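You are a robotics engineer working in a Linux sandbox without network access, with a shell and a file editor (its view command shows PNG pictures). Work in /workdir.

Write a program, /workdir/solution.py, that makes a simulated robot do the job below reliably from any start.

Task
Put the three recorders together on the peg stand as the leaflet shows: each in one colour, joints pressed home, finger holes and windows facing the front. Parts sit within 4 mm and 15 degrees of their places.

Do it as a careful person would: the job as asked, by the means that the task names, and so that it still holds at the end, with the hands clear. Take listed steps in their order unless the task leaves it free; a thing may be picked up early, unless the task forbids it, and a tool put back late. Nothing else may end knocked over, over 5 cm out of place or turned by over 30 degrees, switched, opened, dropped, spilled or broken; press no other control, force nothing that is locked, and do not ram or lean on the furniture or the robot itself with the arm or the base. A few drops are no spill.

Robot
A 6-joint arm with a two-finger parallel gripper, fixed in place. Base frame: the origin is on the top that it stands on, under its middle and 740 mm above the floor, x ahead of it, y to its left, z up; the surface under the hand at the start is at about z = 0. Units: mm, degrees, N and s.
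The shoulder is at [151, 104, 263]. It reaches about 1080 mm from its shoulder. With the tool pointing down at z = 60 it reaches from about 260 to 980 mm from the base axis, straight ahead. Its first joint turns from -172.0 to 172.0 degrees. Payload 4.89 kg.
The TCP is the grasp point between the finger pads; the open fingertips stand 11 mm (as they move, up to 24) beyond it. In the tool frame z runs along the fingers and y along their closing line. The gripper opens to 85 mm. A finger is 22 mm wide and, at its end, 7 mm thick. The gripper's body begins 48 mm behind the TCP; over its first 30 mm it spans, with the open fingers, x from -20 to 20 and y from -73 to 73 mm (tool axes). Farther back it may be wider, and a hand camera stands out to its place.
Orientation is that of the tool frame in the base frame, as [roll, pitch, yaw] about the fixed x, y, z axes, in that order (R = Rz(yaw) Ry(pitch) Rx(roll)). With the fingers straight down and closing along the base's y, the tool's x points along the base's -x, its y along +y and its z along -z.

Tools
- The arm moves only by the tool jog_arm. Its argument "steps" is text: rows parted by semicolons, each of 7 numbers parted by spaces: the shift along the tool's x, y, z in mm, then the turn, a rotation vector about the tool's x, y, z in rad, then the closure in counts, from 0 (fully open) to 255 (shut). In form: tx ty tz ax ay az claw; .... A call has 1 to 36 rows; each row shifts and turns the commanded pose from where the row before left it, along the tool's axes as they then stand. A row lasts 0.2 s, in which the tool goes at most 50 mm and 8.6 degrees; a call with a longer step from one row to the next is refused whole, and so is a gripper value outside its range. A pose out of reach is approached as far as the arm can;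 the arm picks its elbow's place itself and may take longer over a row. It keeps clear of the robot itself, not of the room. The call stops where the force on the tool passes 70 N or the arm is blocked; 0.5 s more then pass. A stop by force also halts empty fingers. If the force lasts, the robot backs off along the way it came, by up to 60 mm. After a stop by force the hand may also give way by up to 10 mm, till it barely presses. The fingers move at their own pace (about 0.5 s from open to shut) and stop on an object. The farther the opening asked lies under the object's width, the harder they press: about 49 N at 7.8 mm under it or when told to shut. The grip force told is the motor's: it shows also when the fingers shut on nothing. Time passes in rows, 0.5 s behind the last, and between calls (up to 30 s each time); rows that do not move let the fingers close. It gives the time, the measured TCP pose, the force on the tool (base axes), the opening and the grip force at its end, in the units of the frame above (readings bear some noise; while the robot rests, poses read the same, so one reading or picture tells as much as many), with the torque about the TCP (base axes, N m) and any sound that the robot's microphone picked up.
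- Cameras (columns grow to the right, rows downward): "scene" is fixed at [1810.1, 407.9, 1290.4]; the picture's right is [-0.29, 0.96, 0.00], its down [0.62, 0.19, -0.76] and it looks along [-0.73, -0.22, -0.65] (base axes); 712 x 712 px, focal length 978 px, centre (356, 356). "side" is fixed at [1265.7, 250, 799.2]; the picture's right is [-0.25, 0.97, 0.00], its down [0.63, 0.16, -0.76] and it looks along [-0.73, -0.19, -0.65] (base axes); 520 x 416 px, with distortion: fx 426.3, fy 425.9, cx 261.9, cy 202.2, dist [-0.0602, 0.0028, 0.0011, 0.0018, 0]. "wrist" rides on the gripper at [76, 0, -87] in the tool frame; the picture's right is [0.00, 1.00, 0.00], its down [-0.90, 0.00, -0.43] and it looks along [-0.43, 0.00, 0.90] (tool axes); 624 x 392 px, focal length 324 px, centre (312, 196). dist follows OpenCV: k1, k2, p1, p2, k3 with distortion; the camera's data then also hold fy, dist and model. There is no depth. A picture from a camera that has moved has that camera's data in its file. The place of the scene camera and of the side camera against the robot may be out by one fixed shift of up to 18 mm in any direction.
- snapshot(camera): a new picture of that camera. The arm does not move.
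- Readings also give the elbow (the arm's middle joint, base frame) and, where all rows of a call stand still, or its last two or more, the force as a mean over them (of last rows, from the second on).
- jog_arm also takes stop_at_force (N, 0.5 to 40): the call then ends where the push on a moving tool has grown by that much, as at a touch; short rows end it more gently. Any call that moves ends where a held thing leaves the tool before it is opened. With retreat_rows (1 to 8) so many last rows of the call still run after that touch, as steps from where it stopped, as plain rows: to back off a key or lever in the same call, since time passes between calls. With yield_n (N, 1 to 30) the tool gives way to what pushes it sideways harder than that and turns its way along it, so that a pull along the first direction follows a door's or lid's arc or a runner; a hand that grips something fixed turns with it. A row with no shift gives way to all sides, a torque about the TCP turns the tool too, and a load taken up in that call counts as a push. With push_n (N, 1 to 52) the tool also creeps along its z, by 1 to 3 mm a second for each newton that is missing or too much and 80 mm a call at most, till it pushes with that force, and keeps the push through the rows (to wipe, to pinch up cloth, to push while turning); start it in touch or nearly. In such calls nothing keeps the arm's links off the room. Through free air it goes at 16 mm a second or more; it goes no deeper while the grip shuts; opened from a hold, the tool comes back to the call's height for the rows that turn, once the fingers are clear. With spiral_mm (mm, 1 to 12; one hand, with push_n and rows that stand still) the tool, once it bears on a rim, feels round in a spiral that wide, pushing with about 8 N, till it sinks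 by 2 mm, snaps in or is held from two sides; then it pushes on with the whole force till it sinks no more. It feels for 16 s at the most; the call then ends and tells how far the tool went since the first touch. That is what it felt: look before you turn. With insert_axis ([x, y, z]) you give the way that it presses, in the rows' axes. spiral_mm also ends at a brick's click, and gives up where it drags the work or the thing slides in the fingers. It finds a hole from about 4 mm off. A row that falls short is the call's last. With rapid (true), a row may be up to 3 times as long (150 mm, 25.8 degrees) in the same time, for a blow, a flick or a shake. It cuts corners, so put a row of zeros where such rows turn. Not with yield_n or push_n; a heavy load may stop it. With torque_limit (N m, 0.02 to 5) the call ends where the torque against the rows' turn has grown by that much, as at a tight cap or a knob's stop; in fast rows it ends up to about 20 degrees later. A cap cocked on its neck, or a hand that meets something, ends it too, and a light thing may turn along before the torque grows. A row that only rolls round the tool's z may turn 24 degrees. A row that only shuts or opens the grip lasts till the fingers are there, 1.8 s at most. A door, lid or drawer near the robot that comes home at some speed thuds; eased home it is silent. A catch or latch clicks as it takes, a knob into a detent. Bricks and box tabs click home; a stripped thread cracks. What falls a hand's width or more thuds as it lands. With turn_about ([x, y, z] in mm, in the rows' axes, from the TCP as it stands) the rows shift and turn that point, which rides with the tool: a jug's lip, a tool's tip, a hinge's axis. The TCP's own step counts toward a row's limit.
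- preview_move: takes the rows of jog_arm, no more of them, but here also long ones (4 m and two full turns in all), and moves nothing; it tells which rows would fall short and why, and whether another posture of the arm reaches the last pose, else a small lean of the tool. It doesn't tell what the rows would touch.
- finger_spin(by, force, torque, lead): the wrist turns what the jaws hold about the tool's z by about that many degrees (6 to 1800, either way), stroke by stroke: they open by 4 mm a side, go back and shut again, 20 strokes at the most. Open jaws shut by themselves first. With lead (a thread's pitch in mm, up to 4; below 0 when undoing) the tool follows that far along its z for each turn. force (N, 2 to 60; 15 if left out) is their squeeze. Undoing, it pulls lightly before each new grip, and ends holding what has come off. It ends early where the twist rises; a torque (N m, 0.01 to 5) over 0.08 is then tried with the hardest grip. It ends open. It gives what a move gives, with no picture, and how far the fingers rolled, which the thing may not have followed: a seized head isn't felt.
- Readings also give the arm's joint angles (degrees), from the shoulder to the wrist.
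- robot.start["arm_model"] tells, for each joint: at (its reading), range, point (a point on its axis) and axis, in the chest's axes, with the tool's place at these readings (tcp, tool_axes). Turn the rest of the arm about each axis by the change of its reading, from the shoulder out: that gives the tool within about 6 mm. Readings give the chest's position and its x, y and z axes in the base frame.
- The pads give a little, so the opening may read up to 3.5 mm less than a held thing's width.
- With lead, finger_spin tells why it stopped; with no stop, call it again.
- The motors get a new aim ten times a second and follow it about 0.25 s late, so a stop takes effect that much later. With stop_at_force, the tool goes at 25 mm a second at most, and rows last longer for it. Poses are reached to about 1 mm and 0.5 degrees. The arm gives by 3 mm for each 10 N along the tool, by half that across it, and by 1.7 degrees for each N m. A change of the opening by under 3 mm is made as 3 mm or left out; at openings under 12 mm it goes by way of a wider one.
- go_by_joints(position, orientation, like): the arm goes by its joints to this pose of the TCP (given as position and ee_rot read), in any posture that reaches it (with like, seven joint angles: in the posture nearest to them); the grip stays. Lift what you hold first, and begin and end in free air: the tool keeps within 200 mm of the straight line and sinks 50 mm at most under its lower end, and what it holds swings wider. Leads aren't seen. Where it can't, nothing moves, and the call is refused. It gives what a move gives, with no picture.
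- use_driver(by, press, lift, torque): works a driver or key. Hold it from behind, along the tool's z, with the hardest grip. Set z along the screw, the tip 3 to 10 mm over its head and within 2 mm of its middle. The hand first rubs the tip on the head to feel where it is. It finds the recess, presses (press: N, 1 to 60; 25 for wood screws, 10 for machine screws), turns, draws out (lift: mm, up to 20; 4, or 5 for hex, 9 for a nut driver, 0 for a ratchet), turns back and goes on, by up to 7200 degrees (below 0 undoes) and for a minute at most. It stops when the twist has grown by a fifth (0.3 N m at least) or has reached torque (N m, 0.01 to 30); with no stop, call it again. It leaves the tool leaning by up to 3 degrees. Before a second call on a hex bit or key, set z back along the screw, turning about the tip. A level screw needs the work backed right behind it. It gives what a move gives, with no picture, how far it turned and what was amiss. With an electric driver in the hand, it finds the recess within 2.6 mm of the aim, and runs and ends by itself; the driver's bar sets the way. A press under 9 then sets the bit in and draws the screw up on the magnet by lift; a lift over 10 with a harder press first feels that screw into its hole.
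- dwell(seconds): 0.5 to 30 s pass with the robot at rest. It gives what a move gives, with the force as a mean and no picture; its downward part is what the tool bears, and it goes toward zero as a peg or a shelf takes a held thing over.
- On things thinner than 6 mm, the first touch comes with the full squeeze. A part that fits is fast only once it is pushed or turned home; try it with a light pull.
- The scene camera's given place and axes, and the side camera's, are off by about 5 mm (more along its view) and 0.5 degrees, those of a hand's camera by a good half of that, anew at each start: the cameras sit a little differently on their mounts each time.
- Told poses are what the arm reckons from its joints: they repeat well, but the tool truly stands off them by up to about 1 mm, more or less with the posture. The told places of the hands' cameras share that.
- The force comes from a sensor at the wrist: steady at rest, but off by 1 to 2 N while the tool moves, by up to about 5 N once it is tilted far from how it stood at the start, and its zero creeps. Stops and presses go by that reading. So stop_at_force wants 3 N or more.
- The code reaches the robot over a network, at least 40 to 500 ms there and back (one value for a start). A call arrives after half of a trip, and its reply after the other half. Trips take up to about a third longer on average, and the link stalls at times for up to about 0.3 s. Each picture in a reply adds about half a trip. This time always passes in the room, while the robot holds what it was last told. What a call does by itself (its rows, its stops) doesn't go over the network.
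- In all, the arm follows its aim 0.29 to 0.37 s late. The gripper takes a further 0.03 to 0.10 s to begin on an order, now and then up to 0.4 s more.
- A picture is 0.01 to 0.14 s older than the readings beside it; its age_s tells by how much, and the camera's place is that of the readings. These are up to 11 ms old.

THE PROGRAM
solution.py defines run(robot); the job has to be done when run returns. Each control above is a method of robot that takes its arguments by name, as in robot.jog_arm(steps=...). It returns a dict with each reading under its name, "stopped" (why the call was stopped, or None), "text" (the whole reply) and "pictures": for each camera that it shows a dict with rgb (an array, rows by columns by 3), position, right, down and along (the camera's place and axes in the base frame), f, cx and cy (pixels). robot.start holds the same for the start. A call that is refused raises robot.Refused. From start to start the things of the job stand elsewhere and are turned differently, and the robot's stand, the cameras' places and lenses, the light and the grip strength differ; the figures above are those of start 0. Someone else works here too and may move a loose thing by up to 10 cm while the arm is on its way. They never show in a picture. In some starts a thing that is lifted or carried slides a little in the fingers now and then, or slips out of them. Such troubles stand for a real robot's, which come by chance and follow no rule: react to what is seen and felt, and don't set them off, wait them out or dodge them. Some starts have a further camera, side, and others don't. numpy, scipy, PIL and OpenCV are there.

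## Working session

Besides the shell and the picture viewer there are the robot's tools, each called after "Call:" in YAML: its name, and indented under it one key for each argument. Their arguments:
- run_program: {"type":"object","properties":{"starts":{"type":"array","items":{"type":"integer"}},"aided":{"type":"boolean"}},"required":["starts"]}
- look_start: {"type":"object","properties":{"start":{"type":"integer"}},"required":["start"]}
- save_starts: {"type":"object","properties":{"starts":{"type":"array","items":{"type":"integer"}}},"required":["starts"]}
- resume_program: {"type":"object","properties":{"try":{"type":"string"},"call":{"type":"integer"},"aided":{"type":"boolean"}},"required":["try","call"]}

Start 0 reads:
t: 0.0
position: [535.6, -237.1, 334.9]
ee_rot: [-179.9, 0.0, 180.0]
force: [0.0, 0.0, 0.0]
ft_torque: [0.0, 0.0, 0.0]
finger_gap: 85.2
gripper_force: 0.0
joint angles: [-41.1, 5.1, 0.0, 101.2, 106.3, 90.1, -41.1]
elbow: [93.0, -19.1, 685.9]
chest position: [0.0, 0.1, 263.0]
chest axes: [[1.0, -0.0002, 0.0], [0.0002, 1.0, 0.0], [0.0, 0.0, 1.0]]
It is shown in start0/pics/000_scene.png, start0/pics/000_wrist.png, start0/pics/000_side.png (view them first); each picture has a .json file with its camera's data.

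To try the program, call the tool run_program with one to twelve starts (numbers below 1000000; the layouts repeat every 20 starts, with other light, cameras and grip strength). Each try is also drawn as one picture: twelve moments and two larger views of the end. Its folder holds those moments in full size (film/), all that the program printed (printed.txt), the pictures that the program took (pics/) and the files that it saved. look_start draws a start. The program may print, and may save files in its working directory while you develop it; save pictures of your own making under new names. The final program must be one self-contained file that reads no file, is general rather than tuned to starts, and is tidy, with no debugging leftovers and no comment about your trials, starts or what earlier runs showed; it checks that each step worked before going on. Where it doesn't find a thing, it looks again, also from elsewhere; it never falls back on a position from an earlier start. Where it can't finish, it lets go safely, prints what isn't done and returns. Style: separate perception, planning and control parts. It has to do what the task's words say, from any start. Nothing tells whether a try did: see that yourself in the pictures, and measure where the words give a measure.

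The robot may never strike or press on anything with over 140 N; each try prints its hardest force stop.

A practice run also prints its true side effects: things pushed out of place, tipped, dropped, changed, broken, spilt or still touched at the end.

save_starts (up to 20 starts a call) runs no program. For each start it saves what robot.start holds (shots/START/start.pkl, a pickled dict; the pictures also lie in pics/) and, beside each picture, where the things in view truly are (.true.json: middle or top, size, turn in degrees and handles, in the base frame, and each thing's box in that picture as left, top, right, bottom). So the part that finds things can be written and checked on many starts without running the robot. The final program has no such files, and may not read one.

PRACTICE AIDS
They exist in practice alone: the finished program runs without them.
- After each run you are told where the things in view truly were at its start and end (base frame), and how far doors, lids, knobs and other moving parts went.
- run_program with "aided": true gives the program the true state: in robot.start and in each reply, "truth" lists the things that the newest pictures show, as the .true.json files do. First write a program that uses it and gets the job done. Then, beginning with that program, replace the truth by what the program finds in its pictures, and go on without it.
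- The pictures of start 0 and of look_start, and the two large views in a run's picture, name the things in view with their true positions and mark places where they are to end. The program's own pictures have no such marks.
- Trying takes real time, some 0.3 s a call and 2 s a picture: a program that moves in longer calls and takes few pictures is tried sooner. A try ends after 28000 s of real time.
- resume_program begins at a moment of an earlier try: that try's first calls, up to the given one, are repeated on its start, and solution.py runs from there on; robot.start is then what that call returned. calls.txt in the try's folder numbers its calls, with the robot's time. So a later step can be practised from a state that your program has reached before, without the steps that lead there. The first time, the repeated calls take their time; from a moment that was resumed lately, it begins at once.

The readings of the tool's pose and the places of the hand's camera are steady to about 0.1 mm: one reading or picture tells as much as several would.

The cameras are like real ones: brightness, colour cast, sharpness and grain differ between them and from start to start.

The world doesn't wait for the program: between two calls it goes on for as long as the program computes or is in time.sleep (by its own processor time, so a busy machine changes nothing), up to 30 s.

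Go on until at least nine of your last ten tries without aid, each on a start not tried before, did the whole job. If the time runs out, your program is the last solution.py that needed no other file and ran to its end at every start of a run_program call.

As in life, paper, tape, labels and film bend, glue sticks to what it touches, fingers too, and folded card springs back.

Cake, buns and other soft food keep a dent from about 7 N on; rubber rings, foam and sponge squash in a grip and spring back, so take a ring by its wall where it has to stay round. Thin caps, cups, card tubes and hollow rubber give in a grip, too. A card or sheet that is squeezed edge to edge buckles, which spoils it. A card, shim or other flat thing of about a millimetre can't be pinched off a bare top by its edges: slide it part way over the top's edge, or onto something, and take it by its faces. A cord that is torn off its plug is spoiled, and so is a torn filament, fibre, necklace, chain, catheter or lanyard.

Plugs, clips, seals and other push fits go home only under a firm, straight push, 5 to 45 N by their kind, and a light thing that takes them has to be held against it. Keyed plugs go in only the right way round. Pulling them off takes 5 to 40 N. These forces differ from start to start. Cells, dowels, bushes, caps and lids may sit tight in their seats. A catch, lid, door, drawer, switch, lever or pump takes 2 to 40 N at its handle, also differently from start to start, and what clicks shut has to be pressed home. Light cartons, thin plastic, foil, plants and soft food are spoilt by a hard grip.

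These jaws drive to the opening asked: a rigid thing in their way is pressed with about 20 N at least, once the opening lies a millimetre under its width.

```bash
cd /workdir; ls -laR . | head -50; for f in start0/pics/*.json; do echo $f; cat $f; echo; done; nproc; python3 -V
```

```text
.:
total 16
drwxr-xr-x  4 agent agent 4096 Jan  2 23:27 .
drwxr-xr-x 22 root  root  4096 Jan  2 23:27 ..
drwxr-xr-x  2 agent agent 4096 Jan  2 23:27 pics
drwxr-xr-x  3 agent agent 4096 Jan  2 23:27 start0

./pics:
total 8
drwxr-xr-x 2 agent agent 4096 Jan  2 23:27 .
drwxr-xr-x 4 agent agent 4096 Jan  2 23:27 ..

./start0:
total 12
drwxr-xr-x 3 agent agent 4096 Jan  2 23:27 .
drwxr-xr-x 4 agent agent 4096 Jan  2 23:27 ..
drwxr-xr-x 2 agent agent 4096 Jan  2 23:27 pics

./start0/pics:
total 1596
drwxr-xr-x 2 agent agent   4096 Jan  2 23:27 .
drwxr-xr-x 3 agent agent   4096 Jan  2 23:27 ..
-rw-r--r-- 1 agent agent    195 Jan  1  1970 000_scene.json
-rw-r--r-- 1 agent agent 896391 Jan  1  1970 000_scene.png
-rw-r--r-- 1 agent agent    272 Jan  1  1970 000_side.json
-rw-r--r-- 1 agent agent 366808 Jan  1  1970 000_side.png
-rw-r--r-- 1 agent agent    194 Jan  1  1970 000_wrist.json
-rw-r--r-- 1 agent agent 346516 Jan  1  1970 000_wrist.png
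start0/pics/000_scene.json
{"position": [1810.1, 407.9, 1290.4], "right": [-0.2911, 0.9567, 0.0], "down": [0.6189, 0.1883, -0.7625], "along": [-0.7295, -0.222, -0.647], "f": 978.1, "cx": 356.0, "cy": 356.0, "age_s": 0.046}
start0/pics/000_side.json
{"position": [1265.7, 250.0, 799.2], "right": [-0.2516, 0.9678, 0.0], "down": [0.6297, 0.1637, -0.7594], "along": [-0.7349, -0.1911, -0.6507], "f": 426.3, "cx": 261.9, "cy": 202.2, "fy": 425.9, "dist": [-0.0602, 0.0028, 0.0011, 0.0018, 0], "model": "radial", "age_s": 0.1}
start0/pics/000_wrist.json
{"position": [458.7, -237.7, 421.9], "right": [0.0008, 1.0, -0.0008], "down": [0.9027, -0.0004, 0.4302], "along": [0.4302, -0.001, -0.9027], "f": 324.0, "cx": 312.0, "cy": 196.0, "age_s": 0.036}
2
Python 3.13.15
```

View /workdir/start0/pics/000_scene.png

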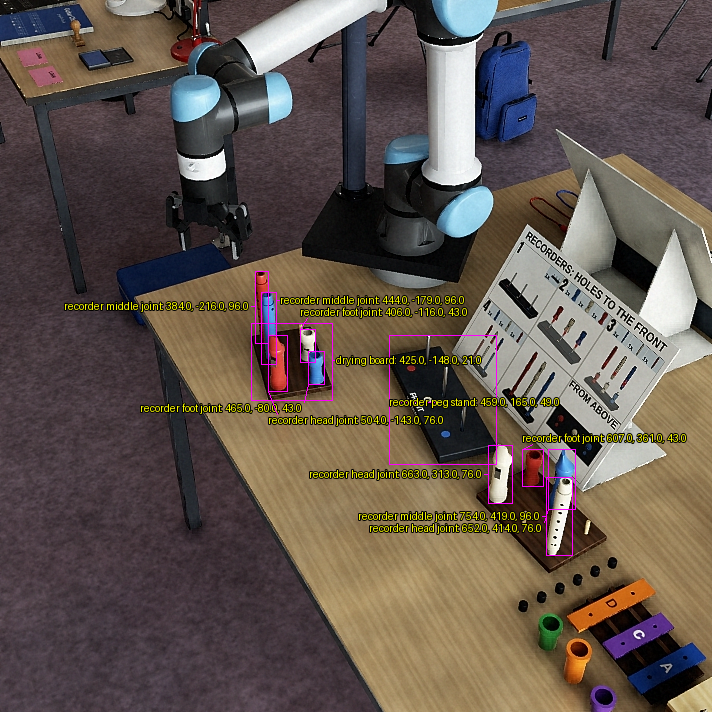

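View /workdir/start0/pics/000_wrist.png

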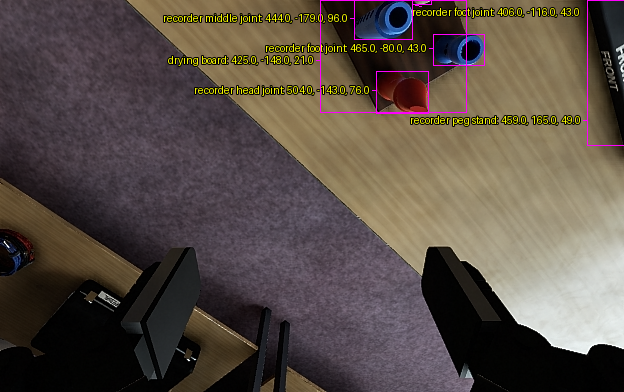

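View /workdir/start0/pics/000_side.png

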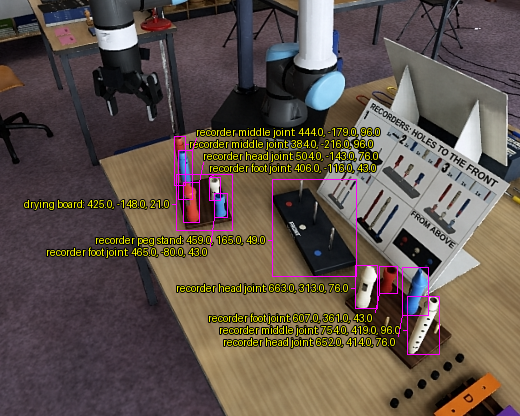

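Call:
save_starts:
  starts: [0,1,2,3,4,5,6,7,8,9,10,11,12,13,14,15,16,17,18,19]

```text
shots/0: start.pkl, pics/000_scene.true.json, pics/000_wrist.true.json, pics/000_side.true.json
shots/1: start.pkl, pics/000_scene.true.json, pics/000_wrist.true.json, pics/000_side.true.json
shots/2: start.pkl, pics/000_scene.true.json, pics/000_wrist.true.json, pics/000_side.true.json
shots/3: start.pkl, pics/000_scene.true.json, pics/000_wrist.true.json, pics/000_side.true.json
shots/4: start.pkl, pics/000_scene.true.json, pics/000_wrist.true.json, pics/000_side.true.json
shots/5: start.pkl, pics/000_scene.true.json, pics/000_wrist.true.json, pics/000_side.true.json
shots/6: start.pkl, pics/000_scene.true.json, pics/000_wrist.true.json, pics/000_side.true.json
shots/7: start.pkl, pics/000_scene.true.json, pics/000_wrist.true.json, pics/000_side.true.json
shots/8: start.pkl, pics/000_scene.true.json, pics/000_wrist.true.json, pics/000_side.true.json
shots/9: start.pkl, pics/000_scene.true.json, pics/000_wrist.true.json, pics/000_side.true.json
shots/10: start.pkl, pics/000_scene.true.json, pics/000_wrist.true.json, pics/000_side.true.json
shots/11: start.pkl, pics/000_scene.true.json, pics/000_wrist.true.json, pics/000_side.true.json
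shots/12: start.pkl, pics/000_scene.true.json, pics/000_wrist.true.json, pics/000_side.true.json
shots/13: start.pkl, pics/000_scene.true.json, pics/000_wrist.true.json, pics/000_side.true.json
shots/14: start.pkl, pics/000_scene.true.json, pics/000_wrist.true.json, pics/000_side.true.json
shots/15: start.pkl, pics/000_scene.true.json, pics/000_wrist.true.json, pics/000_side.true.json
shots/16: start.pkl, pics/000_scene.true.json, pics/000_wrist.true.json, pics/000_side.true.json
shots/17: start.pkl, pics/000_scene.true.json, pics/000_wrist.true.json, pics/000_side.true.json
shots/18: start.pkl, pics/000_scene.true.json, pics/000_wrist.true.json, pics/000_side.true.json
shots/19: start.pkl, pics/000_scene.true.json, pics/000_wrist.true.json, pics/000_side.true.json
```

```bash
cd /workdir; ls shots/0 shots/0/pics; cat shots/0/pics/000_scene.true.json; echo; python3 -c "
import pickle
d=pickle.load(open('shots/0/start.pkl','rb'))
for k,v in d.items():
    if k!='pictures': print(k,v)
for k,v in d['pictures'].items(): print(k,{a:b for a,b in v.items() if a!='rgb'})
"; pip list 2>/dev/null; free -g
```

```text
shots/0:
pics
start.pkl

shots/0/pics:
000_scene.json
000_scene.png
000_scene.true.json
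000_side.json
000_side.png
000_side.true.json
000_wrist.json
000_wrist.png
000_wrist.true.json
{"time_s": 0.0, "things": [{"name": "recorder peg stand", "centre": [459.0, 165.0, 49.0], "size": [290.0, 110.0, 98.0], "yaw": 33.0, "tilt": 0, "foot_top_z": [0.0, 98.0], "box": [389, 335, 496, 464]}, {"name": "recorder foot joint", "centre": [607.0, 361.0, 43.0], "size": [30.0, 30.0, 62.0], "yaw": -16.0, "tilt": 0, "foot_top_z": [12.0, 74.0], "box": [522, 449, 543, 486]}, {"name": "recorder foot joint", "centre": [406.0, -116.0, 43.0], "size": [30.0, 30.0, 62.0], "yaw": 91.0, "tilt": 0, "foot_top_z": [12.0, 74.0], "box": [300, 329, 315, 362]}, {"name": "recorder foot joint", "centre": [465.0, -80.0, 43.0], "size": [30.0, 30.0, 62.0], "yaw": -4.0, "tilt": 0, "foot_top_z": [12.0, 74.0], "box": [308, 351, 324, 384]}, {"name": "recorder middle joint", "centre": [384.0, -216.0, 96.0], "size": [24.0, 24.0, 168.0], "yaw": 61.0, "tilt": 0, "foot_top_z": [12.0, 180.0], "box": [255, 271, 268, 343]}, {"name": "recorder head joint", "centre": [504.0, -143.0, 76.0], "size": [31.0, 31.0, 128.0], "yaw": 81.0, "tilt": 0, "foot_top_z": [12.0, 140.0], "box": [268, 335, 287, 391]}, {"name": "recorder middle joint", "centre": [754.0, 419.0, 96.0], "size": [24.0, 24.0, 168.0], "yaw": 94.0, "tilt": 0, "foot_top_z": [12.0, 180.0], "box": [546, 477, 572, 555]}, {"name": "recorder head joint", "centre": [663.0, 313.0, 76.0], "size": [31.0, 31.0, 128.0], "yaw": 74.0, "tilt": 0, "foot_top_z": [12.0, 140.0], "box": [488, 445, 512, 503]}, {"name": "recorder middle joint", "centre": [444.0, -179.0, 96.0], "size": [24.0, 24.0, 168.0], "yaw": -24.0, "tilt": 0, "foot_top_z": [12.0, 180.0], "box": [261, 292, 276, 364]}, {"name": "recorder head joint", "centre": [652.0, 414.0, 76.0], "size": [31.0, 31.0, 128.0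], "yaw": 9.0, "tilt": 0, "foot_top_z": [12.0, 140.0], "box": [548, 449, 575, 509]}, {"name": "drying board", "centre": [425.0, -148.0, 21.0], "size": [190.0, 125.0, 42.0], "yaw": 31.0, "tilt": 0, "foot_top_z": [0.0, 42.0], "box": [251, 323, 332, 400]}]}
stopped None
text t: 0.0
position: [535.6, -237.1, 334.9]
ee_rot: [-179.9, 0.0, 180.0]
force: [0.0, 0.0, 0.0]
ft_torque: [0.0, 0.0, 0.0]
finger_gap: 85.2
gripper_force: 0.0
joint angles: [-41.1, 5.1, 0.0, 101.2, 106.3, 90.1, -41.1]
elbow: [93.0, -19.1, 685.9]
chest position: [0.0, 0.1, 263.0]
chest axes: [[1.0, -0.0002, 0.0], [0.0002, 1.0, 0.0], [0.0, 0.0, 1.0]]
t 0.0
position [535.6, -237.1, 334.9]
ee_rot [-179.9, 0.0, 180.0]
force [0.0, 0.0, 0.0]
ft_torque [0.0, 0.0, 0.0]
finger_gap 85.2
gripper_force 0.0
joint angles [-41.1, 5.1, 0.0, 101.2, 106.3, 90.1, -41.1]
elbow [93.0, -19.1, 685.9]
chest position [0.0, 0.1, 263.0]
chest axes [[1.0, -0.0002, 0.0], [0.0002, 1.0, 0.0], [0.0, 0.0, 1.0]]
arm_model {'at': [-41.06, 5.09, 0.0, 101.16, 106.3, 90.05, -41.07], 'range': [[-170.0, 170.0], [-95.0, 112.0], [0.0, 0.0], [2.0, 164.0], [-66.0, 273.0], [-170.0, 170.0], [-175.0, 175.0]], 'point': [[60.0, 0.0, 0.0], [150.6, 104.1, 0.0], [150.6, 104.1, 0.0], [93.0, -19.5, 423.4], [376.8, -266.7, 313.7], [460.2, -170.9, 313.7], [535.6, -236.7, 213.8]], 'axis': [[0.0, 0.0, 1.0], [0.6568, 0.754, 0.0], [0.0, 0.0, 0.0], [0.6568, 0.754, 0.0], [-0.6568, -0.754, 0.0], [-0.754, 0.6568, -0.001], [0.0002, -0.0013, -1.0]], 'slides': [False, False, False, False, False, False, False], 'tcp': [535.7, -236.9, 71.8], 'tool_axes': [[-1.0, -0.0002, -0.0002], [-0.0002, 1.0, -0.0013], [0.0002, -0.0013, -1.0]]}
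scene {'position': array([1810.1,  407.9, 1290.4]), 'right': array([-0.2911,  0.9567,  0.    ]), 'down': array([ 0.6189,  0.1883, -0.7625]), 'along': array([-0.7295, -0.222 , -0.647 ]), 'f': 978.1, 'cx': 356.0, 'cy': 356.0, 'age_s': 0.046}
wrist {'position': array([ 458.7, -237.7,  421.9]), 'right': array([ 8.e-04,  1.e+00, -8.e-04]), 'down': array([ 9.027e-01, -4.000e-04,  4.302e-01]), 'along': array([ 0.4302, -0.001 , -0.9027]), 'f': 324.0, 'cx': 312.0, 'cy': 196.0, 'age_s': 0.036}
side {'position': array([1265.7,  250. ,  799.2]), 'right': array([-0.2516,  0.9678,  0.    ]), 'down': array([ 0.6297,  0.1637, -0.7594]), 'along': array([-0.7349, -0.1911, -0.6507]), 'f': 426.3, 'cx': 261.9, 'cy': 202.2, 'fy': 425.9, 'dist': array([-0.0602,  0.0028,  0.0011,  0.0018,  0.    ]), 'model': 'radial', 'age_s': 0.1}
               total        used        free      shared  buff/cache   available
Mem:               3           0           3           0           0           3
Swap:              0           0           0
```

```bash
cd /workdir; mkdir -p dev; cat > dev/m.py <<'E'
import pickle,cv2,numpy as np,json
for g in range(5):
    ims=[]
    for s in range(g*4,g*4+4):
        d=pickle.load(open(f'shots/{s}/start.pkl','rb'))
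        im=d['pictures']['scene']['rgb'][:,:,::-1].copy()
        print(s,im.shape,d['position'],d['ee_rot'],d['chest position'],{k:(v['rgb'].shape,v['f'],v['position']) for k,v in d['pictures'].items()})
        im=cv2.resize(im,(712,712))
        cv2.putText(im,str(s),(10,30),0,1,(0,255,255),2)
        ims.append(im)
    cv2.imwrite(f'dev/sc{g}.png',np.vstack([np.hstack(ims[:2]),np.hstack(ims[2:])]))
d=pickle.load(open(f'shots/0/start.pkl','rb'))
im=d['pictures']['scene']['rgb'][:,:,::-1]
cv2.imwrite('dev/z.png',cv2.resize(im[210:590,230:700],None,fx=3,fy=3,interpolation=cv2.INTER_CUBIC))
E
python3 dev/m.py; python3 -c "
import cv2,scipy,numpy;print(cv2.__version__,scipy.__version__,numpy.__version__)
import matplotlib"; which gcc g++
```

```text
0 (712, 712, 3) [535.6, -237.1, 334.9] [-179.9, 0.0, 180.0] [0.0, 0.1, 263.0] {'scene': ((712, 712, 3), 978.1, array([1810.1,  407.9, 1290.4])), 'wrist': ((392, 624, 3), 324.0, array([ 458.7, -237.7,  421.9])), 'side': ((416, 520, 3), 426.3, array([1265.7,  250. ,  799.2]))}
1 (712, 712, 3) [383.5, -200.7, 356.5] [-180.0, 0.0, 180.0] [-0.1, 0.0, 263.0] {'scene': ((712, 712, 3), 588.0, array([ 949.7, -962.6,  777.8])), 'wrist': ((392, 624, 3), 324.0, array([ 306.6, -201.5,  443.7])), 'side': ((416, 520, 3), 534.6, array([ 909.9,  353.3, 1108.1]))}
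2 (712, 712, 3) [341.6, -383.6, 335.6] [-180.0, 0.0, -179.9] [-0.1, 0.0, 262.9] {'scene': ((712, 712, 3), 556.8, array([  892.8, -1001. ,   782.8])), 'wrist': ((392, 624, 3), 324.0, array([ 264.7, -384.5,  422.8])), 'side': ((416, 520, 3), 446.9, array([1030.1,  173.2,  784.5]))}
3 (712, 712, 3) [640.3, 3.9, 355.1] [-180.0, 0.0, 180.0] [-0.1, -0.1, 263.1] {'scene': ((712, 712, 3), 615.8, array([475.5, 572.4, 906.4])), 'wrist': ((392, 624, 3), 324.0, array([563.5,   3.4, 442.3])), 'side': ((416, 520, 3), 534.6, array([1326.3,  240.1, 1155.5]))}
4 (712, 712, 3) [518.7, -170.5, 271.9] [-179.9, 0.0, -179.9] [0.0, 0.0, 263.1] {'scene': ((712, 712, 3), 707.9, array([ 1092.1, -1019.7,   381.3])), 'wrist': ((392, 624, 3), 324.0, array([ 442. , -171.6,  358.9])), 'side': ((416, 520, 3), 431.2, array([924.5, -50.5, 795.2]))}
5 (712, 712, 3) [589.6, -24.9, 348.5] [-180.0, 0.0, -180.0] [0.1, -0.0, 263.0] {'scene': ((712, 712, 3), 963.6, array([1476.9,  -18.2, 1111.4])), 'wrist': ((392, 624, 3), 324.0, array([512.9, -26. , 435.9])), 'side': ((416, 520, 3), 392.7, array([ 384.8, -502.5,  894.5]))}
6 (712, 712, 3) [465.8, 271.3, 299.1] [-180.0, 0.0, -179.9] [-0.1, 0.0, 262.9] {'scene': ((712, 712, 3), 724.7, array([ 707.4, -816.5,  372. ])), 'wrist': ((392, 624, 3), 324.0, array([389.2, 270.5, 386.1])), 'side': ((416, 520, 3), 428.8, array([ 311.4, -547.4,  749.2]))}
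7 (712, 712, 3) [565.3, 385.8, 353.2] [180.0, 0.0, -180.0] [-0.0, 0.0, 263.0] {'scene': ((712, 712, 3), 947.9, array([1568.1,  338.1, 1033.6])), 'wrist': ((392, 624, 3), 324.0, array([488.4, 384.9, 440.3])), 'side': ((416, 520, 3), 534.6, array([ 609.9, -772.6, 1224.6]))}
8 (712, 712, 3) [457.1, 305.5, 325.4] [-180.0, -0.1, 179.9] [-0.2, -0.1, 263.2] {'scene': ((712, 712, 3), 898.3, array([ 171.3, -798.7,  333.2])), 'wrist': ((392, 624, 3), 324.0, array([380.4, 304.9, 412.5])), 'side': ((416, 520, 3), 454.4, array([1067.6,  223.3,  905. ]))}
9 (712, 712, 3) [546.7, 422.2, 353.1] [179.9, 0.0, -179.9] [-0.1, -0.0, 263.0] {'scene': ((712, 712, 3), 699.0, array([ 261.9, -415.1,  904.5])), 'wrist': ((392, 624, 3), 324.0, array([470. , 421.2, 440.1])), 'side': ((416, 520, 3), 534.6, array([1899.6,  268.6, 1187.3]))}
10 (712, 712, 3) [135.6, -609.2, 357.2] [-180.0, 0.0, -179.9] [-0.0, 0.0, 262.9] {'scene': ((712, 712, 3), 978.1, array([941.1, 608.7, 834.3])), 'wrist': ((392, 624, 3), 324.0, array([  58.6, -610.1,  444.4])), 'side': ((416, 520, 3), 534.6, array([ 1201.5, -1262.5,   834.5]))}
11 (712, 712, 3) [460.7, -9.2, 265.4] [180.0, 0.0, -180.0] [0.1, -0.0, 262.9] {'scene': ((712, 712, 3), 963.0, array([1642. , -186.2,  947.1])), 'wrist': ((392, 624, 3), 324.0, array([384. , -10.1, 352.7])), 'side': ((416, 520, 3), 534.6, array([ 510.3,  815.3, 1174.6]))}
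12 (712, 712, 3) [412.2, 265.8, 314.4] [180.0, 0.0, -180.0] [0.0, -0.1, 263.2] {'scene': ((712, 712, 3), 978.1, array([  97.6, -895.4,  865.7])), 'wrist': ((392, 624, 3), 324.0, array([335.2, 265. , 401.5])), 'side': ((416, 520, 3), 402.3, array([1418.4,  -31.6,  683.3]))}
13 (712, 712, 3) [542.6, 430.1, 352.6] [-180.0, 0.0, 180.0] [-0.0, -0.2, 263.0] {'scene': ((712, 712, 3), 978.1, array([  632.2, -1573.5,   555.1])), 'wrist': ((392, 624, 3), 324.0, array([465.3, 429.4, 439.9])), 'side': ((416, 520, 3), 418.6, array([ 606.9, -709.8,  710.1]))}
14 (712, 712, 3) [565.1, -179.8, 358.0] [180.0, 0.0, 179.9] [0.1, 0.0, 263.1] {'scene': ((712, 712, 3), 978.1, array([1514.6,  523.1,  875.1])), 'wrist': ((392, 624, 3), 324.0, array([ 488.4, -180.2,  445.2])), 'side': ((416, 520, 3), 534.6, array([2199.9,  847. , 1360.5]))}
15 (712, 712, 3) [437.8, -321.1, 338.7] [180.0, 0.0, -180.0] [-0.0, 0.2, 263.1] {'scene': ((712, 712, 3), 646.8, array([ 1123.2, -1064. ,   359.8])), 'wrist': ((392, 624, 3), 324.0, array([ 361. , -322. ,  425.9])), 'side': ((416, 520, 3), 464.6, array([ 757.2, -933.6,  897.6]))}
16 (712, 712, 3) [127.7, -451.6, 284.9] [-180.0, 0.0, 180.0] [0.0, -0.0, 263.0] {'scene': ((712, 712, 3), 612.2, array([ 1045. , -1156.7,   507.3])), 'wrist': ((392, 624, 3), 324.0, array([  50.8, -452.2,  371.9])), 'side': ((416, 520, 3), 534.6, array([ 1324.9, -1506.9,  1242.3]))}
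17 (712, 712, 3) [530.7, -24.5, 264.6] [180.0, 0.0, -180.0] [-0.1, -0.0, 263.0] {'scene': ((712, 712, 3), 933.5, array([  547.2, -1227.8,   405.7])), 'wrist': ((392, 624, 3), 324.0, array([453.9, -25.4, 351.8])), 'side': ((416, 520, 3), 534.6, array([1968. ,  134.4, 1209.5]))}
18 (712, 712, 3) [408.0, -141.7, 349.5] [-179.9, 0.0, 180.0] [-0.2, 0.0, 262.9] {'scene': ((712, 712, 3), 629.3, array([1211.3,  410.2,  782.2])), 'wrist': ((392, 624, 3), 324.0, array([ 331.1, -142.5,  436.9])), 'side': ((416, 520, 3), 534.6, array([1713.4,  662.5, 1279. ]))}
19 (712, 712, 3) [575.7, 362.4, 352.9] [-180.0, 0.0, -180.0] [0.0, -0.0, 263.0] {'scene': ((712, 712, 3), 579.6, array([1239.7,  167.4,  927.5])), 'wrist': ((392, 624, 3), 324.0, array([498.7, 361.6, 440. ])), 'side': ((416, 520, 3), 372.5, array([ 670.2, -556.9,  926.6]))}
4.12.0 1.16.1 2.3.5Traceback (most recent call last):
  File "<string>", line 3, in <module>
    import matplotlib
ModuleNotFoundError: No module named 'matplotlib'
which: no gcc in (/usr/local/sbin:/usr/local/bin:/usr/sbin:/usr/bin:/sbin:/bin)
which: no g++ in (/usr/local/sbin:/usr/local/bin:/usr/sbin:/usr/bin:/sbin:/bin)
```

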